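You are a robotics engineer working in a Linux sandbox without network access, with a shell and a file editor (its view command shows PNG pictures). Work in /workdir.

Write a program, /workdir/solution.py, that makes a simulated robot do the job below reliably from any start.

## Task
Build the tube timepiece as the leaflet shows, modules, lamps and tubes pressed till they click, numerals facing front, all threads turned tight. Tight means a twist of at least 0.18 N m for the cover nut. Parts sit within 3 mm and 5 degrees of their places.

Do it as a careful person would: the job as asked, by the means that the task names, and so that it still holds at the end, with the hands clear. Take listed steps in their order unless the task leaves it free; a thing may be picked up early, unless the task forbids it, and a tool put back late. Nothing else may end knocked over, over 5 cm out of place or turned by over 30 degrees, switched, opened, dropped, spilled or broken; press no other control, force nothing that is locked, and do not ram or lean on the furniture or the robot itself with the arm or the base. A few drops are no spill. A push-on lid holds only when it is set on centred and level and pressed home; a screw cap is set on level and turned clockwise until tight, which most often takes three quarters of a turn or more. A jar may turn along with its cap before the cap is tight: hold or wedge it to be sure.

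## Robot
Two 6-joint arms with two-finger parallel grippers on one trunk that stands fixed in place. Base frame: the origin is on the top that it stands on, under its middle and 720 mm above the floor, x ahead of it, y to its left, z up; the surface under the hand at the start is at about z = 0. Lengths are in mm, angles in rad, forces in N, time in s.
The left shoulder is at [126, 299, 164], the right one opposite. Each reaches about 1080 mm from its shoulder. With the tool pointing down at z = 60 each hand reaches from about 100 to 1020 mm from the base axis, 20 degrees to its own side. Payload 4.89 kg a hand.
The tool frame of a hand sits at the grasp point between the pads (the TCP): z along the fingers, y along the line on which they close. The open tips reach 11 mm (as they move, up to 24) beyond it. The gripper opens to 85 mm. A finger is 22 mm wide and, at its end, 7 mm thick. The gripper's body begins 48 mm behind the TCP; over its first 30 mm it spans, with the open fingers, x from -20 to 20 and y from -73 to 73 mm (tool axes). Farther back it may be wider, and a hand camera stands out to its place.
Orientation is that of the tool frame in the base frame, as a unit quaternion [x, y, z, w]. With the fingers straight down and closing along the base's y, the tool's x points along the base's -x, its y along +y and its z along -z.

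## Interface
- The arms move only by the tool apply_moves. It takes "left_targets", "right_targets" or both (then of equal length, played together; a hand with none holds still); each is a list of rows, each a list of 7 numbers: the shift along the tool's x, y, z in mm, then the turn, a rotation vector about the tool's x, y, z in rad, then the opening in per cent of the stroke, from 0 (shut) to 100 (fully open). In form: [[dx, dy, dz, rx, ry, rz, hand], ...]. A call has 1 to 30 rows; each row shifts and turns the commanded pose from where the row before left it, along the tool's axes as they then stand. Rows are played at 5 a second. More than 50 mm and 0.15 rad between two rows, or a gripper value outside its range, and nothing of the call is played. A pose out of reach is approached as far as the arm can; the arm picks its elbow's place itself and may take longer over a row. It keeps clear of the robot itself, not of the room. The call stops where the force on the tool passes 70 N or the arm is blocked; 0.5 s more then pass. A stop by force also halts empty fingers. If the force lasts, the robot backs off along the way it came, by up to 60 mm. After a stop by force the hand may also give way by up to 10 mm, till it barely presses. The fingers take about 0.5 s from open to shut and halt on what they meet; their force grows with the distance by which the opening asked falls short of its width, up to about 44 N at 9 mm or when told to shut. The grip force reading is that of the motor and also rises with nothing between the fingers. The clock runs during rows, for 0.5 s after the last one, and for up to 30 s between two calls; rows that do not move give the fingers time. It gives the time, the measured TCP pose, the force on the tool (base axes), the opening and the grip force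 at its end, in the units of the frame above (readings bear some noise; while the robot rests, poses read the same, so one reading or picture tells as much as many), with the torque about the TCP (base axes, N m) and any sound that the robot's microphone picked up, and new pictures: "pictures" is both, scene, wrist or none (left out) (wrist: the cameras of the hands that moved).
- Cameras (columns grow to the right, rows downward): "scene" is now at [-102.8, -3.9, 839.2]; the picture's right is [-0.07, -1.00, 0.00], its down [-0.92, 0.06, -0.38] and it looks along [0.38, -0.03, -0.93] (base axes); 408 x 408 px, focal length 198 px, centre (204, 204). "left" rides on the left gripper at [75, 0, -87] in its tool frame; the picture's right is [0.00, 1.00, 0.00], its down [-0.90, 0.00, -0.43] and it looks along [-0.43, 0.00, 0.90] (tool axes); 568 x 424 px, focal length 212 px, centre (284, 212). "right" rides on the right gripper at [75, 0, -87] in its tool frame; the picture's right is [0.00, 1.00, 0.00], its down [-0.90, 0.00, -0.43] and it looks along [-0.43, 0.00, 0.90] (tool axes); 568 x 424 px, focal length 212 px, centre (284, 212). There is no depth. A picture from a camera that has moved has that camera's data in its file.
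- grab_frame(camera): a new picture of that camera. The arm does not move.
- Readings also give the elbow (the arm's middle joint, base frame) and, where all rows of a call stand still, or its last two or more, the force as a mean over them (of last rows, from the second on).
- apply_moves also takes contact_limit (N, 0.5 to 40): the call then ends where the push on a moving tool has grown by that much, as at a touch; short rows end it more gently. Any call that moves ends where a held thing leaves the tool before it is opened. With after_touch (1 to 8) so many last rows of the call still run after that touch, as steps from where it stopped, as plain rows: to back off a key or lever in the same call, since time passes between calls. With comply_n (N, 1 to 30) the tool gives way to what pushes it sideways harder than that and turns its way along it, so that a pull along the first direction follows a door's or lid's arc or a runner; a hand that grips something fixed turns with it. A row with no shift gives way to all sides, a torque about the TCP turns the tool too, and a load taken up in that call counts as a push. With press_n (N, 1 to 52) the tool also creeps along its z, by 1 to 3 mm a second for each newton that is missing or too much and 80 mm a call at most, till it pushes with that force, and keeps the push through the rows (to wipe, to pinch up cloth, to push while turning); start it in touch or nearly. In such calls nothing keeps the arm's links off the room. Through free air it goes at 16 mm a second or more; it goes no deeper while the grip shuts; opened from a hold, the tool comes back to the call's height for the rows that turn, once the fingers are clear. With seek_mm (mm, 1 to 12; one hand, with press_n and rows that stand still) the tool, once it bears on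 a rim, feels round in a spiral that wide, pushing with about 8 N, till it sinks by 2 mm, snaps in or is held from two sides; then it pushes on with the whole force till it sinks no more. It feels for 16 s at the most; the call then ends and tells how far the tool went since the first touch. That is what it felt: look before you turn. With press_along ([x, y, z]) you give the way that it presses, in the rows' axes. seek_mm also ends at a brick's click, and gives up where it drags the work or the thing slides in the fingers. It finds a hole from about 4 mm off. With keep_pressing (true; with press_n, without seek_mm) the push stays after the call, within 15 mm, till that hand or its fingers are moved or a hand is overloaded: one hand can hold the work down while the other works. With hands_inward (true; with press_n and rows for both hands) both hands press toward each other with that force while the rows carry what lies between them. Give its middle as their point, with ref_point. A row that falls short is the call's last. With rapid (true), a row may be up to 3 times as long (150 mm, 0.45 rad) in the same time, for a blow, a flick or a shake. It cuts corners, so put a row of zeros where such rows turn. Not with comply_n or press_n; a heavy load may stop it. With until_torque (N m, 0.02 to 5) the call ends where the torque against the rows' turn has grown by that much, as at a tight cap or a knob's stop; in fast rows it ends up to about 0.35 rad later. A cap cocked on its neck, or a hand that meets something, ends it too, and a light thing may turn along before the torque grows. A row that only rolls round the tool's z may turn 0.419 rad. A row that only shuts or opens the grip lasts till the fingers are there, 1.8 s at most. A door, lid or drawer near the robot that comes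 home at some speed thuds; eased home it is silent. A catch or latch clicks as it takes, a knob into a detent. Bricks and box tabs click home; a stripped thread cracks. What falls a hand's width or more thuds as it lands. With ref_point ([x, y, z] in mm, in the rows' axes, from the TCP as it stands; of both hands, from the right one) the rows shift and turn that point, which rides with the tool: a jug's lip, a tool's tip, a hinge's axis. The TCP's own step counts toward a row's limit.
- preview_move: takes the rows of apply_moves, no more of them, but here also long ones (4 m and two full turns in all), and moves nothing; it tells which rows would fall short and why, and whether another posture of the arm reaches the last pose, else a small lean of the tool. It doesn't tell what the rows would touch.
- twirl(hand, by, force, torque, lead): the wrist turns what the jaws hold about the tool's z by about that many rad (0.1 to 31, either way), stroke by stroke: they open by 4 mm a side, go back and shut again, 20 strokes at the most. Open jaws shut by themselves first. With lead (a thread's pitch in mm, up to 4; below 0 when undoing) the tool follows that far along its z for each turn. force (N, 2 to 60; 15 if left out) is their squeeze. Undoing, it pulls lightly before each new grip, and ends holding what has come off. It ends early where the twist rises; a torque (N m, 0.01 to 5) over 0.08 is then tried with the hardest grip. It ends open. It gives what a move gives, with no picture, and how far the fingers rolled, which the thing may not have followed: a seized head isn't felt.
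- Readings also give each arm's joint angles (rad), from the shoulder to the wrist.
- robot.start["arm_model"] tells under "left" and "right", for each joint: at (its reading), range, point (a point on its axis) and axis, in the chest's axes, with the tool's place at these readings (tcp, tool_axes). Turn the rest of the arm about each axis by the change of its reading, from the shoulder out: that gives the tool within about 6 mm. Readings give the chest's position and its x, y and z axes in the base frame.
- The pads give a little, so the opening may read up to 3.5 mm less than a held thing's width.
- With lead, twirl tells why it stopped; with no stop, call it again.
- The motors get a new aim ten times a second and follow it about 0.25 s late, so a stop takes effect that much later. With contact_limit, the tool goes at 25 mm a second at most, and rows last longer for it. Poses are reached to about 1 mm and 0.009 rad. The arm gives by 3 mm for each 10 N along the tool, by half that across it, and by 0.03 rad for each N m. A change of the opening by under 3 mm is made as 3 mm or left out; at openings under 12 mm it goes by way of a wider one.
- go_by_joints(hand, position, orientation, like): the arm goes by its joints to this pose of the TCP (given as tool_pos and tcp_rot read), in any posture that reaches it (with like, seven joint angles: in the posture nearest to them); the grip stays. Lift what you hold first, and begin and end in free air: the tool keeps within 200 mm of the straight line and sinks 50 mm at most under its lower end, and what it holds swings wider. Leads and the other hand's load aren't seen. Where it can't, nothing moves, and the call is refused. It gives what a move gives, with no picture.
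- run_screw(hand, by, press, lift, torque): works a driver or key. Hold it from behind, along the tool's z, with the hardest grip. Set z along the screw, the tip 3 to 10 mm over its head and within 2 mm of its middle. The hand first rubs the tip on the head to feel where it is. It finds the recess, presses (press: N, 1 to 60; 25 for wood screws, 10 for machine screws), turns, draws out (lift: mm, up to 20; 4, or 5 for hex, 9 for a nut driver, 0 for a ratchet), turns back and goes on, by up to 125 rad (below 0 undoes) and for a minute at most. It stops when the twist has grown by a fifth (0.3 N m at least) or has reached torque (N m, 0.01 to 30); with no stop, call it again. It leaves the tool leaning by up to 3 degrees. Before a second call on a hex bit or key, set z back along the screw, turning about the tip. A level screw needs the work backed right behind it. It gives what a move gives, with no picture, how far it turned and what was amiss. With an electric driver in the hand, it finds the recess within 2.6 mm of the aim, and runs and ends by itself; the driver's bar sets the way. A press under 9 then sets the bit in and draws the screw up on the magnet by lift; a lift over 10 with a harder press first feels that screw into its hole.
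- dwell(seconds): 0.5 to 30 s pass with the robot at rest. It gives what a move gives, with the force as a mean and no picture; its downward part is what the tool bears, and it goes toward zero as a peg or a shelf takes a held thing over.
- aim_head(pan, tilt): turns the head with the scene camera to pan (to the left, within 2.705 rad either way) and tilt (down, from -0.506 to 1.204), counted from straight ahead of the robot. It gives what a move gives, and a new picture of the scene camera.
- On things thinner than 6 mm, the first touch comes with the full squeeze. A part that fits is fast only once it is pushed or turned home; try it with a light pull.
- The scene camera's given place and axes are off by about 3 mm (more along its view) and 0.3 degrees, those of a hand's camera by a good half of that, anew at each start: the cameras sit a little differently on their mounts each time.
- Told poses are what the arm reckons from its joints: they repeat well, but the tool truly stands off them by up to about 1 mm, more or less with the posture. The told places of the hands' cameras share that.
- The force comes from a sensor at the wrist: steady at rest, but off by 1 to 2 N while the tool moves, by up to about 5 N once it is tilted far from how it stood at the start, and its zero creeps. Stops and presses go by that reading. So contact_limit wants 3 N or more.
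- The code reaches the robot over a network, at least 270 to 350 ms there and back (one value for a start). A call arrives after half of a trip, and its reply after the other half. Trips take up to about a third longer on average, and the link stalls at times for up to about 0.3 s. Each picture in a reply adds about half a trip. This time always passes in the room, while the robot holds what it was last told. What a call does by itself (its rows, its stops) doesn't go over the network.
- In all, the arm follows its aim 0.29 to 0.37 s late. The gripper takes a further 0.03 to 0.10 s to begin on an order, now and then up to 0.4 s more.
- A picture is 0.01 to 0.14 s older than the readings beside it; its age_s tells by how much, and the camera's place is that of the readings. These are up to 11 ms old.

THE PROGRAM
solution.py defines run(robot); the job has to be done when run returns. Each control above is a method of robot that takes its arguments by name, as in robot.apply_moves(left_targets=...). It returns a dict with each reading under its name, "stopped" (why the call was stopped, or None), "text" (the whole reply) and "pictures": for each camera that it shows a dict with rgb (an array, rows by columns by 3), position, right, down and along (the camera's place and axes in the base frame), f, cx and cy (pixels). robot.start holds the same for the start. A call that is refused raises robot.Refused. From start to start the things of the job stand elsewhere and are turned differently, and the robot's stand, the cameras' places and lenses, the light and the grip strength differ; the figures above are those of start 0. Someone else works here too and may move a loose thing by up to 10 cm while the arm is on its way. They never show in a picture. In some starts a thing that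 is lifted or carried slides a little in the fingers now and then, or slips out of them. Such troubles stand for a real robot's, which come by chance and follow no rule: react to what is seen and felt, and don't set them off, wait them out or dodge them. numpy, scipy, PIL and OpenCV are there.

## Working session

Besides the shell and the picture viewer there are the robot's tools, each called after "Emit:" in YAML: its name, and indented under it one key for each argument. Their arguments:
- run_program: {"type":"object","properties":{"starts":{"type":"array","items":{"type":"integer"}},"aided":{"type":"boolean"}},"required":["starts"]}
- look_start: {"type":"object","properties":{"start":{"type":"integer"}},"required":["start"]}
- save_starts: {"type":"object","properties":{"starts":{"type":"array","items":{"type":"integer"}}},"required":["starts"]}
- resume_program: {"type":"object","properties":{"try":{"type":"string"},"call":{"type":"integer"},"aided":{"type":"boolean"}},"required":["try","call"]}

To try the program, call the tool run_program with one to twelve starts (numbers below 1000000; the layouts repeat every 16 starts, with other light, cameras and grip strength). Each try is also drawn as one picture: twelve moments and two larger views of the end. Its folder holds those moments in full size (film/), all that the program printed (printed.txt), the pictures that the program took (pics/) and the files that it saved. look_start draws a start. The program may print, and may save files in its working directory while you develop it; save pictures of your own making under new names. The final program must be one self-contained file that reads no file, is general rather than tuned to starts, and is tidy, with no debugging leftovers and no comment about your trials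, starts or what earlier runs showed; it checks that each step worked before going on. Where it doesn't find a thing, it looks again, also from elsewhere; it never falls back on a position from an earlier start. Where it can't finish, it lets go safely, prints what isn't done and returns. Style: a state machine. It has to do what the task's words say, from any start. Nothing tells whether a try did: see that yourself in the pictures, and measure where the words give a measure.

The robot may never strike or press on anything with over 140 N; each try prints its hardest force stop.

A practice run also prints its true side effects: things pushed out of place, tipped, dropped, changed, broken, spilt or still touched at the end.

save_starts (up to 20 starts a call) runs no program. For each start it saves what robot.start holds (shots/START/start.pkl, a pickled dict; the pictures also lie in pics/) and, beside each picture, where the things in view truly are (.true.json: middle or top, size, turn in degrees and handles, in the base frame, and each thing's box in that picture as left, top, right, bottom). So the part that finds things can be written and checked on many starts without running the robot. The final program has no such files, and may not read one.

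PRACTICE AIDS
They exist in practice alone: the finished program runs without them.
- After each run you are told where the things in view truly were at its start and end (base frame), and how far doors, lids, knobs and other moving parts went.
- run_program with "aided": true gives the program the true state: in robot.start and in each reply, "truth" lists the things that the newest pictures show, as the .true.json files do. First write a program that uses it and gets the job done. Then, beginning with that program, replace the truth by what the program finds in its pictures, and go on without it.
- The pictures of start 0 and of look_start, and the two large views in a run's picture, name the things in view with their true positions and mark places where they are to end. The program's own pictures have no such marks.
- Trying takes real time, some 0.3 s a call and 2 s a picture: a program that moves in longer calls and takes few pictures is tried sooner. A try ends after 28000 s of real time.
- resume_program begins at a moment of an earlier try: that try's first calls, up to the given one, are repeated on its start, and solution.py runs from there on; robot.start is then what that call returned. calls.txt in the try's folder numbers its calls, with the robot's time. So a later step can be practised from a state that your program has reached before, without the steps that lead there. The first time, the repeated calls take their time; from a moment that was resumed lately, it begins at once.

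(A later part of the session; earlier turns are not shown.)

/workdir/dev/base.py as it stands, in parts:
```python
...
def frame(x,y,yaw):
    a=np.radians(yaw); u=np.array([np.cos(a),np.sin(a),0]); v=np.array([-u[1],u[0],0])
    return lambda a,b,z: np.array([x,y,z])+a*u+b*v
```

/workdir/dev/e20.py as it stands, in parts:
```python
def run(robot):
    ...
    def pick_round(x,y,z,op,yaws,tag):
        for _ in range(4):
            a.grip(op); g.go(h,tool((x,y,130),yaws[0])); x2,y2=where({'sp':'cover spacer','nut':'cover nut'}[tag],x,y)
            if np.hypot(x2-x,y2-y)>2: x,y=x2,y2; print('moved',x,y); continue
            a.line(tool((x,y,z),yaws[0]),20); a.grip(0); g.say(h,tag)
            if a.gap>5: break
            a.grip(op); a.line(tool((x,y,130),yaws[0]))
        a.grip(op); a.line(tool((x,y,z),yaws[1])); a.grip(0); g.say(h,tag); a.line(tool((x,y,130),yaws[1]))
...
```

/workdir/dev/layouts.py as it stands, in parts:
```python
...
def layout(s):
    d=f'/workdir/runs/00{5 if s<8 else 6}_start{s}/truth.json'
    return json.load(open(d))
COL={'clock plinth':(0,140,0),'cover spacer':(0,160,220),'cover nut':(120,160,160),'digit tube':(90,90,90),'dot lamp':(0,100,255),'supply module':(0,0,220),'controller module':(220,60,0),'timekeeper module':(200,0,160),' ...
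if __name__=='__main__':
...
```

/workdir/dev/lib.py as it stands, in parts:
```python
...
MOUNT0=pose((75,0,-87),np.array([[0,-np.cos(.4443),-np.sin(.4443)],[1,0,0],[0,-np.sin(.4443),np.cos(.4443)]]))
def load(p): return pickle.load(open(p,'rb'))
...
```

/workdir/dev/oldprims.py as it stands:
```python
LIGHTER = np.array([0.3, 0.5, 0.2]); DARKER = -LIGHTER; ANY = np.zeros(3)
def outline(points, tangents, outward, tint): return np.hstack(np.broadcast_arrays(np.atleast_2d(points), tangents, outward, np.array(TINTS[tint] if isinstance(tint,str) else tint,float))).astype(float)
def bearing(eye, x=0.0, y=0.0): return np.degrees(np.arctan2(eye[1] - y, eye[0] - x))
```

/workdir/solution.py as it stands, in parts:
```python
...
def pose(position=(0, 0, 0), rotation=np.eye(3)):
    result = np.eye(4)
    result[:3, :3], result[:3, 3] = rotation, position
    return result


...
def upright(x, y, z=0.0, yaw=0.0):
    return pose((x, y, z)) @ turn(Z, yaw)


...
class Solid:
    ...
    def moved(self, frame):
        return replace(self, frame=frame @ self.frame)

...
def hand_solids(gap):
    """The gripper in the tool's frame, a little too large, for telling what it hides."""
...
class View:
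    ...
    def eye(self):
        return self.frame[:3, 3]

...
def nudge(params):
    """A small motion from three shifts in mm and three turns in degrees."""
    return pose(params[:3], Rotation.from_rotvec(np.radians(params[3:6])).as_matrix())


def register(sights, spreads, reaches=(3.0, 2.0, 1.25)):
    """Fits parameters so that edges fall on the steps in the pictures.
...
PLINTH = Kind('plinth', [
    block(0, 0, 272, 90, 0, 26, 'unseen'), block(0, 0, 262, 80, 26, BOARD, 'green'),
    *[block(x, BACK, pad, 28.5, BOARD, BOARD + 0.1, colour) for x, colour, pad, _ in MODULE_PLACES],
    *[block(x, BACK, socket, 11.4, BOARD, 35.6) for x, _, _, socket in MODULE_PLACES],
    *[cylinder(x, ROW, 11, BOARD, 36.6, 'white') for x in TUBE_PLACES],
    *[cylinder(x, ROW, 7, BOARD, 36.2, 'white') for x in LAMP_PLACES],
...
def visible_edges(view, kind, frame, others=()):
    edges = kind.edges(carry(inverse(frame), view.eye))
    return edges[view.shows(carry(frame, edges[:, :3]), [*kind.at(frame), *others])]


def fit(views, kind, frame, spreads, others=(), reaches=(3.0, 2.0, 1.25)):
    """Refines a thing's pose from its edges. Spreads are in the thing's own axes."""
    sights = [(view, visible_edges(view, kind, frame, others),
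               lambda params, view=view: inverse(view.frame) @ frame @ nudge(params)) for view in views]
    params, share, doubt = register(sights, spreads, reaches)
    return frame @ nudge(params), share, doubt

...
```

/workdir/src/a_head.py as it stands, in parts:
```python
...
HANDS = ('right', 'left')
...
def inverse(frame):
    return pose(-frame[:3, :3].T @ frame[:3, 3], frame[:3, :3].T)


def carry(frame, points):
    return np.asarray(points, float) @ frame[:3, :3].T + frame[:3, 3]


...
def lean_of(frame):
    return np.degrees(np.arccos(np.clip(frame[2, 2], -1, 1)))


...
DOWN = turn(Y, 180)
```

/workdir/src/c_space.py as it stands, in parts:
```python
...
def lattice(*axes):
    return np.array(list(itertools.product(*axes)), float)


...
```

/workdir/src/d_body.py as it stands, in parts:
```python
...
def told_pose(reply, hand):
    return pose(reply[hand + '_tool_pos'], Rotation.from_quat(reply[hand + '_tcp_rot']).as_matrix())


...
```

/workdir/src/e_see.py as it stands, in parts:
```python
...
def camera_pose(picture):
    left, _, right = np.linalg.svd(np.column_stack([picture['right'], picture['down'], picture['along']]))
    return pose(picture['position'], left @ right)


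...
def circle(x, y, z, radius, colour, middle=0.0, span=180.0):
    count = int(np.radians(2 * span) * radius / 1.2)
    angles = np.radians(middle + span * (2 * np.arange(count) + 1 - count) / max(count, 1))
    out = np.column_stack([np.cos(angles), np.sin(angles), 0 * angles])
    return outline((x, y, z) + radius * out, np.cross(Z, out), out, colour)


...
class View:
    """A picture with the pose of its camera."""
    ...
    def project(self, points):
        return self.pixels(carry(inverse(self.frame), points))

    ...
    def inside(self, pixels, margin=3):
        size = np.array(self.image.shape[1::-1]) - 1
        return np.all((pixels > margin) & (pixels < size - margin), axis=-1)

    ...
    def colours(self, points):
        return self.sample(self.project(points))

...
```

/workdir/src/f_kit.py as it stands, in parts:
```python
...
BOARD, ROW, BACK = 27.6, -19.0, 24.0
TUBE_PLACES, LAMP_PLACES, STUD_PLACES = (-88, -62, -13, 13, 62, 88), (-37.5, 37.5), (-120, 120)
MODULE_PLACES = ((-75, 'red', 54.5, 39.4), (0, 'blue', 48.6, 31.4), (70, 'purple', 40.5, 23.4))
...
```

```bash
cd /workdir && cat > dev/t3.py <<'E'
import sys; sys.path.insert(0,'dev')
from layouts import *
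for s in range(16):
    L=layout(s); out=[]
    for t in L:
        if t['name'] not in COL or t['name']=='leaflet': continue
        c=np.array(t['centre'][:2]); dl=np.linalg.norm(c-(60,420)); dr=np.linalg.norm(c-(60,-420))
        pts=[(t['name'],c)]
        if t['name']=='clock plinth':
            a=np.radians(t['yaw']); u=np.array([np.cos(a),np.sin(a)]); v=np.array([-u[1],u[0]])
            pts=[('stud',c+u*k-19*v) for k in (-120,120)]+[('sock',c+u*k-19*v) for k in (-88,88)]+[('msock',c+u*k+24*v) for k in (-75,70)]
        for n,c in pts:
            dl=np.linalg.norm(c-(60,420)); dr=np.linalg.norm(c-(60,-420)); dm=np.linalg.norm(c)
            if min(dl,dr)<265 or dm<130: out.append('%s(%d,%d L%d R%d%s%s)'%(n.split()[-1],*c,dl,dr,' M%d'%dm if dm<130 else '',' y%d'%t['yaw'] if 'tube' in n else ''))
    print(s,' '.join(out))
E
python dev/t3.py
```

```text
0 stud(105,-1 L424 R420 M105) sock(123,24 L400 R449 M125) tube(307,423 L247 R878 y-91) tube(306,373 L250 R830 y-111) tube(305,323 L263 R782 y-131) spacer(289,-324 L778 R248) module(257,-478 L919 R205)
1 tube(287,326 L245 R779 y-70) module(268,-501 L944 R223) nut(276,-379 L827 R219) nut(195,-381 L812 R140)
2 stud(55,245 L174 R665) sock(82,227 L193 R647) msock(117,255 L173 R678) tube(241,574 L237 R1010 y-90) tube(241,524 L208 R961 y-110) tube(293,524 L255 R972 y-80) tube(241,474 L188 R912 y-130) tube(293,474 L239 R923 y-75) lamp(241,424 L181 R863)
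3 stud(192,236 L226 R669) sock(204,206 L257 R643) tube(294,445 L235 R896 y-74) tube(308,397 L249 R853 y-94) spacer(210,-385 L818 R154)
4 tube(310,377 L253 R835 y-112) tube(292,331 L248 R786 y-132) tube(273,284 L252 R735 y-152) nut(245,-251 L696 R250)
5 stud(13,-168 L590 R255) sock(44,-164 L584 R255) nut(267,-430 L874 R207) tube(256,310 L224 R755 y-98) tube(249,260 L247 R705 y-118) spacer(122,-292 L714 R142)
6 spacer(278,-310 L761 R244) tube(223,408 L163 R843 y-90) tube(275,408 L215 R855 y-55) tube(223,358 L174 R794 y-110) tube(275,358 L223 R807 y-80) tube(223,308 L197 R746 y-130) tube(275,308 L242 R759 y-75) spacer(233,-293 L733 R214) lamp(223,258 L229 R697)
7 nut(193,-318 L749 R167)
8 nut(271,-322 L771 R232) tube(279,373 L223 R822 y-85) tube(283,323 L243 R775 y-105) spacer(183,-453 L881 R127) spacer(140,-305 L729 R140) nut(148,-372 L796 R100)
9 stud(133,-215 L639 R217) sock(147,-187 L613 R249) tube(237,306 L210 R747 y-73) tube(287,322 L247 R775 y-38) tube(252,259 L250 R705 y-93)
10 stud(57,210 L209 R630) sock(88,214 L207 R635) msock(96,258 L165 R679) msock(240,276 L230 R719) spacer(246,517 L209 R955) nut(179,445 L121 R873) spacer(141,485 L103 R908)
11 stud(236,267 L233 R709) sock(229,236 L249 R677) msock(183,228 L227 R660) tube(310,405 L250 R862 y-84) tube(315,355 L263 R815 y-104) spacer(99,-296 L717 R129)
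12 tube(266,397 L207 R842 y-66) tube(313,418 L253 R875 y-31) tube(286,351 L236 R803 y-86) nut(290,-349 L802 R240) nut(220,-393 L828 R162)
13 spacer(230,-297 L736 R209) nut(212,-222 L659 R249) nut(190,-373 L803 R138)
14 tube(284,413 L224 R862 y-90) tube(284,363 L231 R814 y-110) tube(284,313 L248 R766 y-130)
15 tube(237,375 L182 R814 y-120) tube(282,349 L233 R800 y-85) tube(212,332 L175 R767 y-140) tube(257,306 L227 R752 y-110) tube(187,288 L183 R719 y-160) tube(232,263 L232 R704 y-105) lamp(207,219 L249 R655) spacer(212,-288 L724 R201) spacer(262,-343 L789 R216) nut(231,-496 L931 R187) nut(143,-272 L696 R169) lamp(162,245 L202 R672)
```

```bash
cd /workdir && cat > dev/c1.py <<'E'
exec(open('/workdir/dev/lib.py').read())
sys.path.insert(0,'dev'); from layouts import layout
def pics(s):
    d=f'/workdir/runs/00{5 if s<8 else 6}_start{s}/'
    return {n:load(d+n+'.pkl') for n in ('L0','L1','L2','R0','R1','R2','S0')}
if __name__=='__main__':
    P=pics(0); print({k:v for k,v in P['R2']['pic'].items() if k!='rgb'})
    for s in range(16):
        P=pics(s); out=[]
        for n in ('L1','L2','R1','R2','S0'):
            v=View(P[n]['pic'],camera_pose(P[n]['pic']))
            G=lattice(np.arange(240,400,8),np.arange(40,400,8),[0]); G=G[v.inside(v.project(G))]
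            c=v.colours(G); c=c[c[:,2]>c[:,0]*1.12]
            B=lattice(np.arange(120,200,8),np.arange(-200,300,8),[0]); B=B[v.inside(v.project(B))]; b=v.colours(B); b=b[b.sum(1)>np.median(b.sum(1))]
            out.append('%s %s %s'%(n,np.median(c,0).astype(int) if len(c) else '',np.median(b,0).astype(int)))
        print(s,' '.join(out))
E
python dev/c1.py; python dev/show.py a runs/023_start0/*.pkl -c 3 -r -g 0.8; ls runs/023_start0 runs/024_start0
```

```text
{'position': array([225.8,  50. , 417.1]), 'right': array([-0.,  1.,  0.]), 'down': array([0.9 , 0.  , 0.43]), 'along': array([ 0.43,  0.  , -0.9 ]), 'f': 212.1, 'cx': 284.0, 'cy': 212.0, 'age_s': 0.054}
0 L1 [51 56 61] [114 123 137] L2 [55 61 67] [142 139 132] R1 [57 63 72] [142 140 137] R2 [67 75 84] [163 160 157] S0 [45 52 59] [123 124 124]
1 L1 [53 58 68] [-9223372036854775808 -9223372036854775808 -9223372036854775808] L2 [60 68 79] [-9223372036854775808 -9223372036854775808 -9223372036854775808] R1 [76 86 98] [167 167 167] R2 [76 86 99] [169 169 168] S0 [51 62 74] [125 134 138]
2 L1 [68 77 85] [164 166 170] L2 [65 73 81] [162 161 155] R1 [75 82 91] [168 164 157] R2 [78 85 94] [166 161 154] S0 [60 66 71] [130 126 119]
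3 L1 [53 61 70] [130 138 155] L2 [59 68 79] [162 165 167] R1 [62 70 80] [156 154 152] R2 [62 69 79] [148 146 144] S0 [47 54 62] [114 113 112]
4 L1 [47 55 61] [110 123 135] L2 [49 58 64] [137 139 136] R1 [62 68 75] [143 141 135] R2 [71 79 87] [168 165 159] S0 [56 63 69] [137 137 133]
5 L1 [60 68 76] [170 170 166] L2 [60 68 76] [163 161 157] R1 [68 77 87] [165 165 163] R2 [65 73 83] [160 161 159] S0 [58 65 76] [140 138 140]
6 L1 [56 61 66] [105 137 144] L2 [52 57 61] [118 114 108] R1 [61 68 74] [139 137 130] R2 [67 73 80] [148 146 139] S0 [61 67 72] [130 127 119]
7 L1 [60 70 79] [112 140 154] L2 [60 70 80] [149 152 150] R1 [67 79 91] [141 144 144] R2 [58 68 78] [132 135 135] S0 [70 79 90] [145 145 142]
8 L1 [44 51 59] [ 90 125 142] L2 [43 50 56] [110 112 120] R1 [59 62 67] [132 125 118] R2 [55 58 62] [131 123 115] S0 [49 54 58] [118 119 116]
9 L1 [50 58 65] [143 149 151] L2 [52 61 69] [138 143 143] R1 [61 69 76] [156 157 152] R2 [57 65 72] [148 149 145] S0 [67 77 85] [162 163 160]
10 L1 [68 78 89] [127 157 168] L2 [61 70 80] [133 136 135] R1 [69 79 91] [156 157 158] R2 [70 79 91] [140 141 140] S0 [60 68 76] [110 111 108]
11 L1 [60 66 71] [ 97 128 144] L2 [59 65 70] [155 152 144] R1 [62 70 78] [154 154 150] R2 [66 75 82] [158 159 155] S0 [53 58 63] [134 131 124]
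12 L1 [ 90  96 102] [124 141 147] L2 [68 72 76] [130 122 111] R1 [59 68 77] [148 151 149] R2 [57 65 74] [145 148 147] S0 [70 77 83] [158 156 149]
13 L1 [43 50 54] [ 97 122 140] L2 [41 50 55] [139 143 142] R1 [43 49 52] [142 144 145] R2 [49 56 63] [147 149 149] S0 [38 49 52] [123 136 138]
14 L1 [62 69 77] [109 127 140] L2 [63 70 78] [139 138 133] R1 [76 84 94] [177 174 172] R2 [68 75 85] [158 156 153] S0 [64 70 78] [140 136 132]
15 L1 [46 57 65] [ 85 118 135] L2 [47 58 67] [109 117 118] R1 [62 72 81] [151 156 156] R2 [64 75 85] [159 164 163] S0 [55 61 69] [125 125 126]
runs/023_start0:
back.pkl
calls.txt
cov0.pkl
cov1.pkl
film
film.png
mods0.pkl
mods1.pkl
mods2.pkl
pics
printed.txt
solution.py
stud0.pkl
stud1.pkl
top.pkl

runs/024_start0:
calls.txt
film
film.png
lamp2.pkl
lamp_h0.pkl
lamp_h1.pkl
lamp_h2.pkl
lamp_h3.pkl
nut0.pkl
nut2.pkl
pics
printed.txt
solution.py
sup0.pkl
sup1.pkl
sup2.pkl
tube0.pkl
tube1.pkl
tube2.pkl
tube3.pkl
tube4.pkl
tube5.pkl
tube6.pkl
tube_h0.pkl
tube_h1.pkl
tube_h2.pkl
tube_h3.pkl
numpy/_core/fromnumeric.py:3860: RuntimeWarning: Mean of empty slice.
  return _methods._mean(a, axis=axis, dtype=dtype,
numpy/_core/_methods.py:144: RuntimeWarning: invalid value encountered in divide
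  ret = ret.dtype.type(ret / rcount)
numpy/_core/_methods.py:136: RuntimeWarning: invalid value encountered in divide
  ret = um.true_divide(
/workdir/dev/c1.py:15: RuntimeWarning: invalid value encountered in cast
  out.append('%s %s %s'%(n,np.median(c,0).astype(int) if len(c) else '',np.median(b,0).astype(int)))
```

```bash
cd /workdir && cat > dev/t4.py <<'E'
exec(open('/workdir/dev/c1.py').read().split("if __name__")[0])
P=pics(0); p=P['R2']['pic']; print(p['down'].tolist(),p['position'].tolist(), P['R2']['rep']['right_tcp_rot'])
v=View(p,camera_pose(p))
for q in [(300,-100,0),(300,-50,0),(250,-50,0),(250,-350,0),(420,200,0),(150,-200,0)]: print(q,v.project(np.array(q,float)),v.colours(np.array([q],float)))
d=load('runs/024_start0/tube1.pkl'); print(d['pic']['down'].tolist(),d['pic']['position'].tolist(),d['told'],d['aim'])
E
python dev/t4.py; python dev/show.py a runs/024_start0/tube[0-5].pkl -c 3 -r -g 0.7
```

```text
[0.9024, 0.001, 0.4311] [225.8, 50.0, 417.1] [0.0, 1.0, -0.002, 0.0]
(300, -100, 0) [205.25 152.77] [[106.24 118.9  134.65]]
(300, -50, 0) [231.25 152.81] [[103.47 115.24 130.7 ]]
(250, -50, 0) [228.38 124.79] [[115.04 127.6  144.13]]
(250, -350, 0) [ 63.52 124.52] [[105.01 116.32 131.52]]
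(420, 200, 0) [352.27 209.46] [[67.69 75.21 84.11]]
(150, -200, 0) [128.83  58.  ] [[177.26 173.23 170.26]]
[0.2081, 0.3607, 0.9091] [247.6, 208.6, 114.8] [[ -0.38  -0.87   0.32 304.7 ]
 [ -0.66   0.5    0.56 306.2 ]
 [ -0.64   0.    -0.77  95.9 ]
 [  0.     0.     0.     1.  ]] [[ -0.38  -0.87   0.32 305.  ]
 [ -0.66   0.5    0.56 306.  ]
 [ -0.64   0.    -0.77  96.  ]
 [  0.     0.     0.     1.  ]]
```

View /workdir/view/a.png

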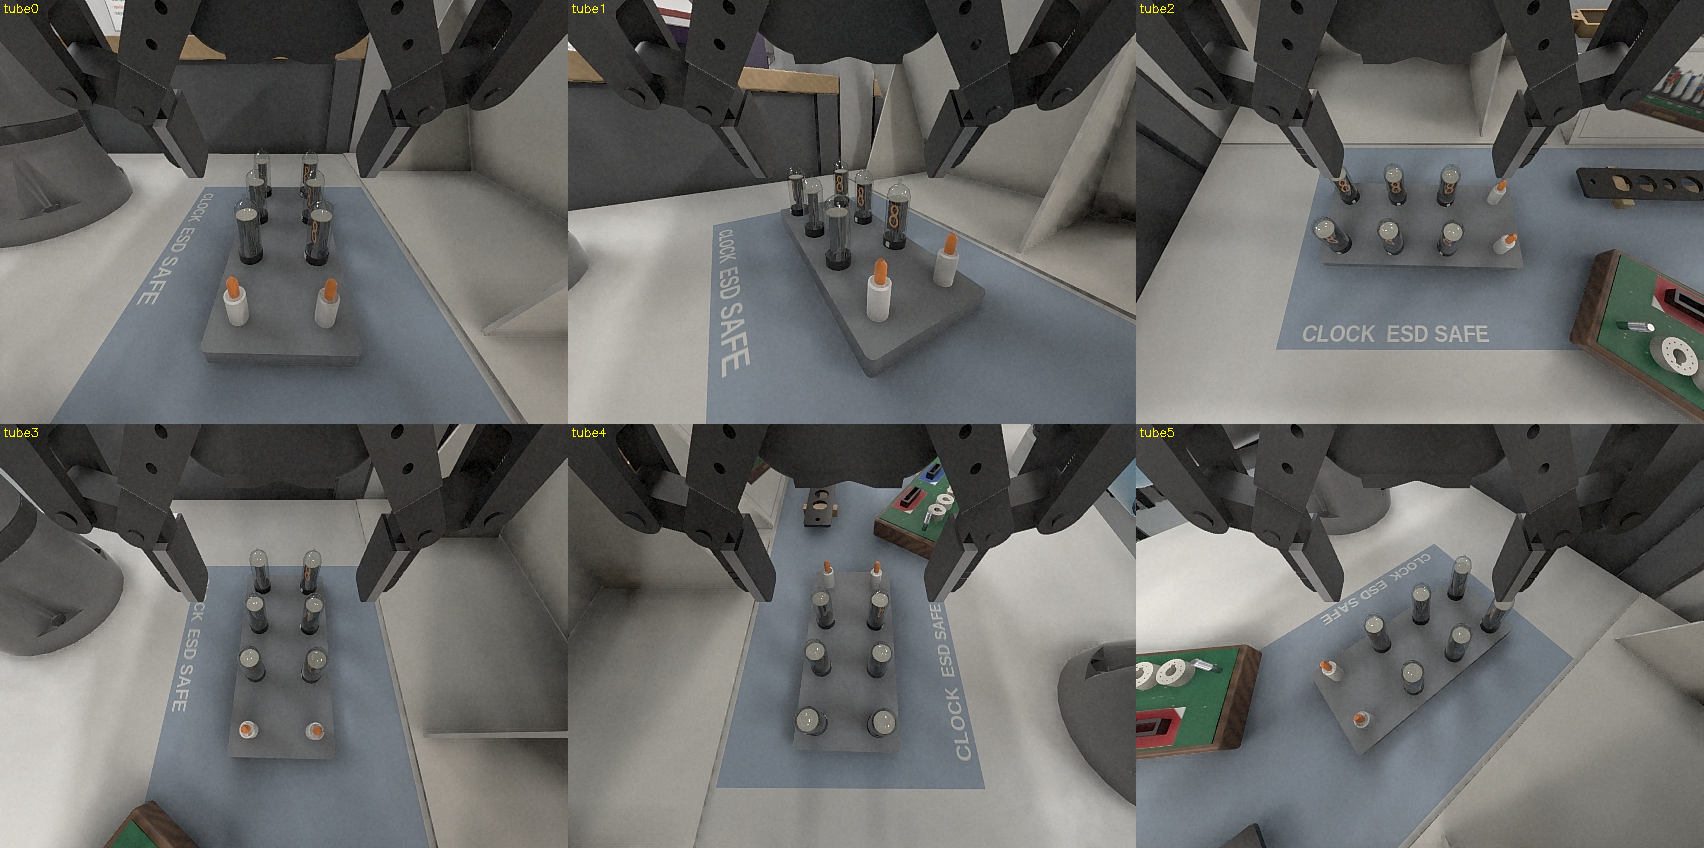

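```bash
cd /workdir && cat > dev/t4.py <<'E'
exec(open('/workdir/dev/c1.py').read().split("if __name__")[0])
def vec(F): return np.r_[F[:3,3],np.degrees(Rotation.from_matrix(F[:3,:3]).as_rotvec())]
for s in range(0,16,2):
    st=load(f'shots/{s}/start.pkl')
    print(s,*[(vec(inverse(MOUNT0)@inverse(told_pose(st,h))@camera_pose(st['pictures'][h])),st['pictures'][h]['f']) for h in HANDS], st['left_tool_pos'],st['right_tool_pos'])
for f in sorted(glob.glob('runs/024_start0/*.pkl')+glob.glob('runs/030_start0/*.pkl')):
    d=load(f); T=camera_pose(d['pic'])@inverse(MOUNT0); D=T@inverse(d['aim']); 
    print(f[-14:],T[:3,3]-d['aim'][:3,3],vec(D)[3:],'| told',d['told'][:3,3]-d['aim'][:3,3],vec(d['told']@inverse(d['aim']))[3:],'lean %.1f'%lean_of(d['aim']@DOWN))
E
python dev/t4.py
```

```text
0 (array([ 0.2 ,  0.62, -0.15, -0.02,  0.09, -0.08]), 212.1) (array([ 0.6 , -0.05, -0.3 , -0.06,  0.01, -0.09]), 212.1) [440.0, 474.8, 335.0] [467.7, 82.7, 264.7]
2 (array([-0.7 ,  0.04, -0.09, -0.03,  0.01,  0.05]), 212.1) (array([-0.4 ,  0.9 ,  0.21, -0.08,  0.03,  0.02]), 212.1) [204.5, 788.3, 354.1] [386.1, 41.1, 342.8]
4 (array([-0.5 , -0.1 , -0.49,  0.05, -0.06, -0.09]), 212.1) (array([-0.38,  0.27,  0.07,  0.08, -0.1 , -0.09]), 212.1) [372.1, 419.4, 270.3] [557.8, -61.2, 322.0]
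6 (array([ 0.  ,  0.58, -0.06, -0.01, -0.03,  0.04]), 212.1) (array([ 0.85, -0.  , -0.06,  0.03, -0.04,  0.1 ]), 212.1) [308.0, 784.5, 361.6] [474.3, 18.8, 291.6]
8 (array([ 0.75, -0.45, -0.22, -0.09, -0.07,  0.05]), 212.1) (array([-0.4 , -0.99, -0.47, -0.04, -0.  ,  0.03]), 212.1) [467.0, 492.3, 294.7] [450.4, -470.0, 321.8]
10 (array([ 0.2 , -0.5 , -0.35,  0.02, -0.05, -0.05]), 212.1) (array([-0.53, -0.46, -0.44, -0.05, -0.06, -0.1 ]), 212.1) [350.4, 892.1, 284.9] [387.4, 32.2, 321.7]
12 (array([-0.8 , -0.5 , -0.35,  0.02, -0.07,  0.  ]), 212.1) (array([-0.75,  0.24,  0.33,  0.  , -0.07, -0.09]), 212.1) [335.0, 450.8, 280.4] [552.9, 95.7, 248.7]
14 (array([ 0.5 ,  0.49,  0.12, -0.07,  0.01, -0.06]), 212.1) (array([ 0.63, -0.5 , -0.35, -0.09,  0.06,  0.01]), 212.1) [427.5, 552.8, 256.0] [473.9, 24.0, 296.2]
art0/lamp2.pkl [ 0.13 -0.31  0.69] [ 0.03  0.2  -0.05] | told [-0.2 -0.3  0.5] [-0.01  0.13 -0.1 ] lean 30.0
t0/lamp_h0.pkl [0.36 1.16 0.67] [ 0.1  -0.    0.12] | told [0.1 0.3 0.5] [ 0.08 -0.08  0.03] lean 0.0
t0/lamp_h1.pkl [0.05 1.37 0.46] [ 0.11 -0.01  0.11] | told [0.2 0.3 0.2] [ 0.16 -0.    0.03] lean 0.0
t0/lamp_h2.pkl [-0.04  1.37  0.56] [ 0.11 -0.01  0.11] | told [0.1 0.3 0.4] [ 0.16 -0.    0.03] lean 0.0
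t0/lamp_h3.pkl [-0.06  0.76  0.57] [ 0.1  -0.    0.11] | told [-0.3  0.3 -0.2] [ 0.16 -0.    0.03] lean 0.0
tart0/nut0.pkl [0.27 0.97 0.27] [-0.13 -0.    0.06] | told [-0.1  0.4  0.2] [-0.09 -0.02 -0.02] lean 35.0
tart0/nut2.pkl [0.6  0.3  0.39] [ 0.07 -0.05  0.13] | told [ 0.2 -0.1  0.1] [-0.08 -0.08  0.  ] lean 0.0
tart0/sup0.pkl [ 1.02 -0.14  0.51] [ 0.17 -0.08  0.26] | told [ 0.2 -0.5  0.3] [ 0.14 -0.18  0.09] lean 25.0
tart0/sup1.pkl [ 0.61 -0.56  0.36] [-0.05  0.27  0.24] | told [-0.2 -0.2  0.1] [-0.12  0.21  0.16] lean 35.0
tart0/sup2.pkl [0.98 0.03 0.31] [0.14 0.23 0.22] | told [ 0.2 -0.3  0.1] [0.19 0.23 0.05] lean 35.0
art0/tube0.pkl [-0.7   1.13 -0.32] [0.12 0.05 0.14] | told [-0.6  0.4 -0.5] [ 0.16 -0.    0.  ] lean 30.0
art0/tube1.pkl [-0.84  0.84  0.23] [-0.05  0.05  0.07] | told [-0.3  0.2 -0.1] [-0.02  0.02  0.01] lean 40.0
art0/tube2.pkl [-0.26  0.78  0.17] [0.07 0.17 0.14] | told [-0.3  0.   0. ] [0.11 0.23 0.  ] lean 0.0
art0/tube3.pkl [-0.05  0.68  0.57] [0.05 0.13 0.04] | told [0.1 0.1 0. ] [-0.    0.16 -0.08] lean 0.0
art0/tube4.pkl [ 0.08  1.49 -0.44] [-0.27 -0.    0.37] | told [ 0.   0.5 -0.2] [-0.32 -0.    0.32] lean 0.0
art0/tube5.pkl [ 0.12  0.12 -0.04] [0.14 0.24 0.2 ] | told [ 0.1 -0.5 -0.1] [0.19 0.18 0.12] lean 0.0
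art0/tube6.pkl [-0.61  0.59  0.15] [-0.01 -0.11  0.02] | told [-0.3 -0.2 -0.1] [-0.15 -0.18 -0.04] lean 25.0
t0/tube_h0.pkl [-0.16  1.02 -0.18] [0.05 0.05 0.06] | told [ 0.   0.3 -0.1] [ 0.16  0.02 -0.03] lean 0.0
t0/tube_h1.pkl [-0.15  1.09  0.45] [0.03 0.05 0.06] | told [-0.1  0.2 -0.1] [ 0.07  0.09 -0.03] lean 0.0
t0/tube_h2.pkl [-0.11  1.19  0.55] [0.03 0.03 0.07] | told [-0.2  0.2  0.4] [ 0.    0.   -0.03] lean 0.0
t0/tube_h3.pkl [-0.35  1.21 -0.17] [0.04 0.06 0.07] | told [-0.4  0.1  0.1] [ 0.16  0.02 -0.03] lean 0.0
rt0/after0.pkl [ 0.09  0.64 -0.13] [0.05 0.04 0.08] | told [-0.1  0.2 -0.2] [ 0.05 -0.1  -0.05] lean 0.0
art0/done0.pkl [ 0.18  0.42 -0.19] [ 0.17 -0.14  0.14] | told [ 0.  -0.1  0.2] [ 0.11 -0.2  -0.04] lean 0.0
art0/done1.pkl [0.04 0.42 0.07] [-0.23  0.02 -0.08] | told [0.1 0.  0. ] [-0.26 -0.01 -0.05] lean 0.0
start0/in0.pkl [0.25 0.5  7.41] [0.06 0.07 0.04] | told [0.3  0.   7.25] [ 0.16 -0.04 -0.07] lean 0.0
start0/in1.pkl [0.55 0.06 7.03] [-0.05  0.1   0.1 ] | told [ 0.7  -0.4   6.89] [-0.05  0.1  -0.07] lean 0.0
art0/over0.pkl [0.41 0.75 0.18] [0.12 0.16 0.13] | told [0.6 0.2 0.4] [ 0.05  0.16 -0.04] lean 0.0
art0/over1.pkl [0.31 0.95 0.35] [-0.16 -0.16 -0.09] | told [0.2 0.6 0.1] [-0.15 -0.21 -0.21] lean 0.0
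_start0/pl.pkl [-0.31  0.92  0.07] [-0.21  0.01 -0.05] | told [-0.1  0.1 -0.1] [-0.15  0.05 -0.21] lean 0.0
```

```bash
cd /workdir && cat dev/g2.py; sed -n 1,31p dev/g1.py | head -20; ls runs/010_start0 | head -50; python -c "
import pickle
d=pickle.load(open('runs/010_start0/cal00.pkl','rb')); print(d.keys())"
```

```text
from gfit import *
from g1 import model
P0=dict(x=188,y=87,yaw=-124,bz=27.4,bl=131.2,bw=40.2,t88=88.1,t62=62.07,t13=13,v=-19.14,sz=36.96,sr=11.17,hr=3.58,lu=37.57,lz=36.1,lr=7.2,lh=2.13,su=120,str=3,ru=-75.1,cu=0,pu=70.1,rl=27.4,cl=24.5,pl=20.3,pv=23.8,pw=14.4,pz=27.7)
pri={k:0.01 for k in P0 if k not in('x','y','yaw')}
V=[mkview('/workdir/runs/010_start0/cal%02d.pkl'%k) for k in range(17,29)]
for k in ('mx','my','mz','ma','mb','mc','f'): P0['l'+k]=0
P,F=gfit(V,model,P0,dict(pri,lma=.5,lmb=.5,lmc=.5,lf=1))
from gfit import *
GREEN=np.array([-.8,.8,0])
def model(P,eye,_):
    E=[];S=[block(0,0,270,88,0,P['bz']-2)]
    E.append(rect(-P['bl'],P['bl'],-P['bw'],P['bw'],P['bz'],GREEN,60,20))
    for u in (-88,-62,-13,13,62,88):
        u=np.sign(u)*P['t%d'%abs(u)]
        E+= [farc(eye,u,P['v'],P['sz'],P['sr'],LIGHTER,12),nearc(eye,u,P['v'],P['bz'],P['sr'],LIGHTER,12),circ(u,P['v'],P['sz'],P['hr'],DARKER,10,-50,230)]
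        S.append(cylinder(u,P['v'],P['sr']-.3,P['bz'],P['sz']))
    for u in (-P['lu'],P['lu']):
        E+= [farc(eye,u,P['v'],P['lz'],P['lr'],LIGHTER,8),nearc(eye,u,P['v'],P['bz'],P['lr'],LIGHTER,8),circ(u,P['v'],P['lz'],P['lh'],DARKER,10)]
        S.append(cylinder(u,P['v'],P['lr']-.3,P['bz'],P['lz']))
    for u in (-P['su'],P['su']):
        E+=[flk(eye,u,P['v'],P['str'],P['bz']+8,49,ANY,6)]
        S.append(cylinder(u,P['v'],2.7,P['bz'],51))
    for k,t in zip('rcp',((1,-.7,0),(0,-.4,.8),(.5,-.7,.5))):
        E.append(rect(P[k+'u']-P[k+'l'],P[k+'u']+P[k+'l'],P['pv']-P['pw'],P['pv']+P['pw'],P['pz'],np.array(t),16,10))
        S.append(block(P[k+'u'],25,P[k+'l']*2-16,12,P['bz'],P['bz']+8))
    return np.vstack(E),S
if __name__=='__main__':
cal00.pkl
cal01.pkl
cal02.pkl
cal03.pkl
cal04.pkl
cal05.pkl
cal06.pkl
cal07.pkl
cal08.pkl
cal09.pkl
cal10.pkl
cal11.pkl
cal12.pkl
cal13.pkl
cal14.pkl
cal15.pkl
cal16.pkl
cal17.pkl
cal18.pkl
cal19.pkl
cal20.pkl
cal21.pkl
cal22.pkl
cal23.pkl
cal24.pkl
cal25.pkl
cal26.pkl
cal27.pkl
cal28.pkl
calls.txt
film
film.png
pics
printed.txt
solution.py
dict_keys(['pic', 'rep'])
```

```bash
cd /workdir && grep -n "def mkview" -A8 dev/gfit.py; tail -22 runs/010_start0/solution.py; cat > dev/t5.py <<'E'
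exec(open('/workdir/dev/lib.py').read())
def vec(F): return np.r_[F[:3,3],np.degrees(Rotation.from_matrix(F[:3,:3]).as_rotvec())]
D=[load('runs/010_start0/cal%02d.pkl'%k) for k in range(17,29)]
def snap(T):
    e=Rotation.from_matrix(T[:3,:3]).as_euler('xyz',degrees=True)
    return pose(np.round(T[:3,3]),Rotation.from_euler('xyz',np.round(e*2)/2,degrees=True).as_matrix())
for mode in ('cam','told','grid'):
    C=[{'cam':camera_pose(d['pic']),'told':told_pose(d['rep'],'left')@MOUNT0,'grid':snap(told_pose(d['rep'],'left'))@MOUNT0}[mode] for d in D]
    PL=upright(188,87,0,-124); M=np.eye(4); k=0
    for rs in ((6,4,3),(3,2,1.25)):
        V=[View(d['pic'],c@M,[s.moved(c@inverse(MOUNT0)) for s in hand_solids(85)]) for d,c in zip(D,C)]
        for v in V: v.focal*=1+k
        S=[(v,visible_edges(v,PLINTH,PL),lambda p,v=v: np.diag([1+p[9]/100,1+p[9]/100,1,1])@inverse(v.frame@nudge(p))@PL@upright(p[6],p[7],0,p[8])) for v in V]
        p,sh,db=register(S,(2,2,3,.3,.3,.3,3,3,1,.5),rs); M=M@nudge(p); PL=PL@upright(p[6],p[7],0,p[8]); k+=p[9]/100
    print(mode,vec(M),k*100,vec(PL),sh)
    E=[]
    for v in V:
        F,sh,_=fit([v],PLINTH,PL,(3,3,.01,.01,.01,1)); E.append(vec(F)-vec(PL))
    print('  scatter',np.std(E,0))
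E
python dev/t5.py
```

```text
44:def mkview(path,M=MOUNT0):
45-    d=load(path); pic=d['pic']
46-    if 'aim' in d: T=d['aim']; h=d['hand']; gap=d['gap']
47-    else:
48-        h='right' if int(path[-6:-4])<17 else 'left'; gap=85
49-        T=camera_pose(pic)@inverse(pose((75.35,-.37,-87.3),MOUNT0[:3,:3]) if h=='right' else MOUNT0)
50-    return View(pic,T@M,[s.moved(T) for s in hand_solids(gap)]),T,h
51-def overlay(v,F,model,P,k=3,crop=None,**kw):
52-    E,S=model(P,carry(inverse(F),v.eye),None); W=carry(F,E[:,:3]); ok=v.shows(W,[s.moved(F) for s in S])
        for k in range(3):
            b.move(h,p,R); show('corr',h,p,R)
        for k in range(4):
            raw(h,[[0,0,2,0,0,0,100]]*2); p=p-[0,0,4]; show('down',h,p,R)
        for k in range(4):
            raw(h,[[0.25,0,0,0,0,0,100]]); p=p+R[:,0]*.25; show('x.25',h,p,R)
        for k in range(4):
            raw(h,[[-0.25,0,0,0,0,0,100]]); p=p-R[:,0]*.25; show('x-.25',h,p,R)
    k=0
    for z in (90,140):
      for yaw in (-34,11,56,101,146,-79):
        b.move(h,[200,87,z],down(np.radians(yaw))); b.look(h,'cal%02d'%k); k+=1
    for yaw,t in ((-34,25),(56,25),(-34,-25)):
        b.move(h,[200,87,130],Rz(yaw)@Ry(t)@down(0)); b.look(h,'cal%02d'%k); k+=1
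    for p in ([250,150,100],[150,20,100]):
        b.move(h,p,down(-.6)); b.look(h,'cal%02d'%k); k+=1
    b.move(h,[300,-300,250],down(0))
    h='left'
    b.move(h,[300,150,300],down(0))
    for z in (90,140):
      for yaw in (-124,-79,-34,11,56,101):
        b.move(h,[200,87,z],down(np.radians(yaw))); b.look(h,'cal%02d'%k); k+=1Traceback (most recent call last):
  File "/workdir/dev/t5.py", line 8, in <module>
    C=[{'cam':camera_pose(d['pic']),'told':told_pose(d['rep'],'left')@MOUNT0,'grid':snap(told_pose(d['rep'],'left'))@MOUNT0}[mode] for d in D]
                                           ~~~~~~~~~^^^^^^^^^^^^^^^^^
  File "/workdir/src/d_body.py", line 10, in told_pose
    return pose(reply[hand + '_tool_pos'], Rotation.from_quat(reply[hand + '_tcp_rot']).as_matrix())
                ~~~~~^^^^^^^^^^^^^^^^^^^^
KeyError: 'left_tool_pos'
```

```bash
cd /workdir && python - <<'E'
import pickle
d=pickle.load(open('runs/010_start0/cal20.pkl','rb')); print(d['rep'])
E
sed -i "s/for mode in ('cam','told','grid'):/for mode in ('cam','grid'):/; s/^    C=.*/    C=[camera_pose(d['pic']) if mode=='cam' else upright(200,87,(90,140)[i\/\/6],(-124,-79,-34,11,56,101)[i%6])@DOWN@MOUNT0 for i,d in enumerate(D)]/" dev/t5.py; python dev/t5.py
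```

```text
{'stopped': None, 'text': 'taken', 'taken': ''}
cam [ 0.77 -1.35  1.32 -0.18 -0.67  1.21] 0.10569705404778922 [ 187.92   88.2     0.     -0.     -0.   -125.33] 0.8553696708041014
  scatter [0.11 0.11 0.   0.   0.   0.02]
grid [ 0.32 -1.17  2.88 -0.19 -0.33 -0.16] -0.8012444947415511 [ 188.03   87.38    0.     -0.     -0.   -123.93] 0.6068624796968056
  scatter [0.26 0.34 0.   0.01 0.   0.2 ]
```

```bash
cd /workdir && python dev/show.py a runs/023_start0/{mods0,mods1,cov0}.pkl runs/024_start0/{nut0,sup0,lamp2}.pkl -c 3 -r -g 0.7; python - <<'E'
import json
for s,d in ((0,'005'),(8,'006'),(15,'006'),(2,'005')):
    for t in json.load(open(f'/workdir/runs/{d}_start{s}/truth.json')):
        if 'module' in t['name'] or 'holder' in t['name'] or 'cover' in t['name'] and 'nut' not in t['name'] and 'spacer' not in t['name']: print(s,t['name'],t['centre'],t['yaw'],t['tilt'])
E
```

```text
0 clock cover [374.0, 40.0, 14.0] -92.0 0
0 controller module [405.0, -255.0, 16.0] -92.0 0
0 timekeeper module [408.0, -178.0, 16.0] -92.0 0
0 cover rest [374.0, 40.0, 6.0] -92.0 0
0 supply module [257.0, -478.0, 10.0] 91.0 0
8 clock cover [332.0, 13.0, 14.0] -87.0 0
8 supply module [355.0, -483.0, 13.0] -69.0 12
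8 controller module [348.0, -360.0, 16.0] -86.0 0
8 timekeeper module [320.0, -234.0, 8.0] -134.0 35
15 clock cover [336.0, 17.0, 14.0] -80.0 0
15 supply module [350.0, -469.0, 10.0] -90.0 0
15 controller module [331.0, -317.0, 16.0] -98.0 0
15 timekeeper module [341.0, -240.0, 16.0] -98.0 0
15 cover rest [336.0, 17.0, 6.0] -80.0 0
15 tube holder [222.0, 297.0, 7.0] -120.0 0
2 clock cover [369.0, 299.0, 14.0] -98.0 0
2 supply module [371.0, -239.0, 10.0] -2.0 0
2 controller module [385.0, -62.0, 16.0] -96.0 0
2 timekeeper module [393.0, 16.0, 16.0] -96.0 0
```

View /workdir/view/a.png

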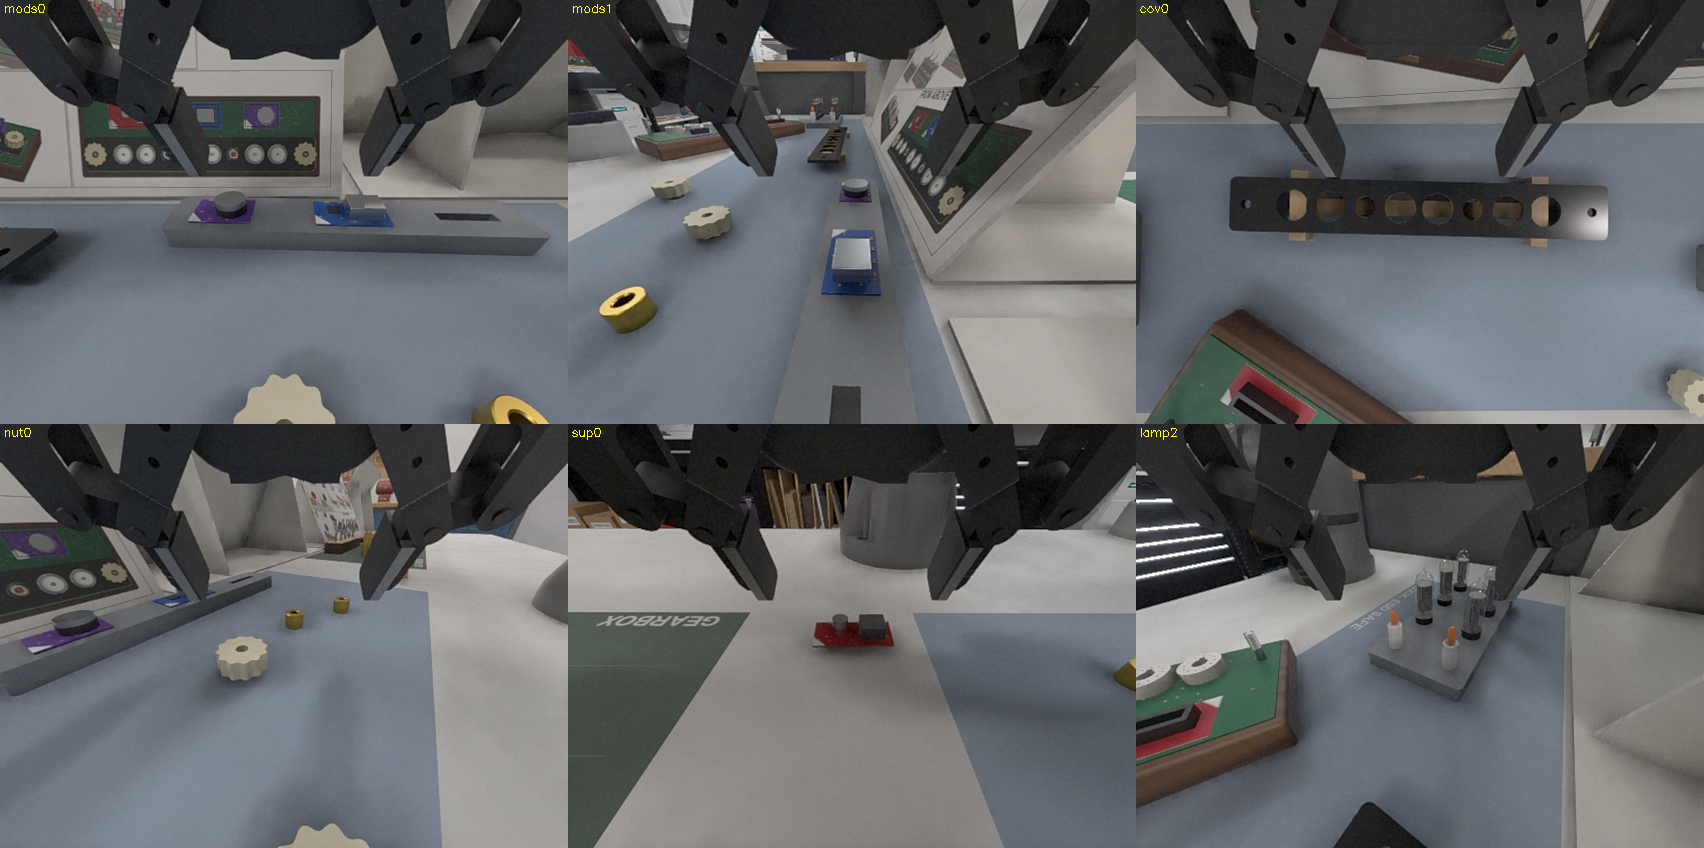

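```bash
cd /workdir && cat > dev/c2.py <<'E'
exec(open('/workdir/dev/c1.py').read().split("if __name__")[0])
def feats(rgb):
    l=np.log(rgb+6.0); return np.stack([l[...,0]-l[...,1],l[...,2]-l[...,1],l.mean(-1)],-1)
def holder_from(L):
    T=np.array([t['centre'][:2] for t in L if t['name']=='digit tube']); c=T.mean(0); u=np.linalg.svd(T-c)[2][0]
    if u[1]>0: u=-u
    return upright(*(c+25*u),0,np.degrees(np.arctan2(u[1],u[0])))
def mat_left(s):
    P=pics(s); E=[]
    for n in ('R1','R2'):
        v=View(P[n]['pic'],camera_pose(P[n]['pic']))
        G=lattice(np.arange(225,400,4),np.arange(-600,200,2),[0]); f=feats(v.colours(G)); m=((f[:,1]-f[:,0])>0.12)&v.inside(v.project(G))
        m=m.reshape(44,-1).mean(0); E.append(-600+2*np.argmax(np.convolve(m,np.r_[np.ones(12),-np.ones(12)],'same')))
    return min(E)+900
if __name__=='__main__':
    S={}
    for s in range(16):
        L=layout(s); P=pics(s); left=mat_left(s); print(s,left,end='; ')
        for n in ('L1','L2','R0','R1','R2'):
            v=View(P[n]['pic'],camera_pose(P[n]['pic'])); T=v.frame@inverse(MOUNT0); v.blockers=[x.moved(T) for x in hand_solids(85)]
            G=lattice(np.arange(235,400,10),np.arange(left-885,left-10,10),[0]); G=G[v.inside(v.project(G))]; f=feats(v.colours(G))
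            f=f[(f[:,1]-f[:,0]>0.1)&(f[:,1]-f[:,0]<0.4)]
            if len(f)<150: continue
            ref=np.median(f,0)-(-.12,.12,-.3)
            def add(c,pts):
                pts=np.array(pts,float).reshape(-1,3); pts=pts[v.inside(v.project(pts))&(np.linalg.norm(pts[:,:2]-v.eye[:2],axis=1)<330)]
                if len(pts): S.setdefault(c,[]).append(feats(v.colours(pts))-ref)
            S.setdefault('mat',[]).append(f[::10]-ref)
            add('bench',lattice((190,205),np.arange(-250,-150,20),[0]))
            H=holder_from(L); add('holder',carry(H,lattice((-90,-50,0,50,88),(-38,0,38),[14])))
            for t in L:
                x,y,z=t['centre']; F=upright(x,y,0,t['yaw']); nm=t['name']
                ring=lambda r,z: carry(F,circle(0,0,z,r,'any')[::3,:3])
                if t['tilt']: continue
                if nm=='clock plinth':
                    add('green',carry(F,lattice((-110,-40,35,110),(0,25),[27.6]))); add('white',carry(F,[(u+d,ROW,36.6) for u in TUBE_PLACES for d in (-7.5,7.5)]))
                    for u,c,pad,so in MODULE_PLACES: add(c,carry(F,[(u+pad/2-3,BACK+d,27.6) for d in (-10,10)])); add('black',carry(F,[(u,BACK,35.6)]))
                    add('wood',carry(F,[(u,np.sign((inverse(F)@v.frame)[1,3])*45,14) for u in (-100,0,100)] if abs((inverse(F)@v.frame)[1,3])>150 else []))
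                if nm=='cover nut': add('cream',ring(8,14.6))
                if nm=='cover spacer': add('brass',ring(4.6,10))
                if nm=='digit tube': add('cap',[(x,y,55)]); add('mesh',[(x,y,30)])
                if nm=='dot lamp': add('orange',[(x,y,44)]); add('lampwhite',[(x,y,22)])
                if nm=='clock cover': add('cover',carry(F,lattice((-110,-75,-50,0,50,75,110),(-15,15),[16]))); add('rest',carry(F,[(-86,0,12),(86,0,12)]))
                if 'module' in nm:
                    b=8.6+(7 if z>14 else 0); c={'s':'red','c':'blue','t':'purple'}[nm[0]]; add('m'+c,carry(F,[(-t['size'][0]/2+4,6,b),(-t['size'][0]/2+5,3,b)])); add('m'+c+'top',carry(F,[({'s':12,'c':8,'t':5}[nm[0]],0,b+8)]))
                    if z>14 and nm[0]=='c': add('mholder',carry(F,[(38,0,14),(-38,0,14),(38,8,14)]))
    im=np.full((800,1600,3),255,np.uint8); rng=np.random.default_rng(1)
    for c,f in S.items():
        f=np.vstack(f); q=np.percentile(f,[10,50,90],axis=0); print('%-10s'%c,len(f),q[1],'lo',q[0],'hi',q[2])
        col=rng.integers(0,220,3).tolist()
        for a,b,l in f[rng.permutation(len(f))[:300]]:
            cv2.circle(im,(int(350+a*330),int(400-b*330)),1,col,-1); cv2.circle(im,(int(1200+(b-a)*250),int(200-l*250)),1,col,-1)
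        a,b,l=q[1]; cv2.putText(im,c,(int(350+a*330),int(400-b*330)),0,.5,(0,0,0),1); cv2.putText(im,c,(int(1200+(b-a)*250),int(200-l*250)),0,.5,(0,0,0),1)
    cv2.imwrite('view/a.png',im)
E
python dev/c2.py
```

```text
0 470; Traceback (most recent call last):
  File "/workdir/dev/c2.py", line 38, in <module>
    add('wood',carry(F,[(u,np.sign((inverse(F)@v.frame)[1,3])*45,14) for u in (-100,0,100)] if abs((inverse(F)@v.frame)[1,3])>150 else []))
               ~~~~~^^^^^^^^^^^^^^^^^^^^^^^^^^^^^^^^^^^^^^^^^^^^^^^^^^^^^^^^^^^^^^^^^^^^^^^^^^^^^^^^^^^^^^^^^^^^^^^^^^^^^^^^^^^^^^^^^^^^^^
  File "/workdir/src/a_head.py", line 45, in carry
    return np.asarray(points, float) @ frame[:3, :3].T + frame[:3, 3]
           ~~~~~~~~~~~~~~~~~~~~~~~~~~^~~~~~~~~~~~~~~~~
ValueError: matmul: Input operand 1 has a mismatch in its core dimension 0, with gufunc signature (n?,k),(k,m?)->(n?,m?) (size 3 is different from 0)
```

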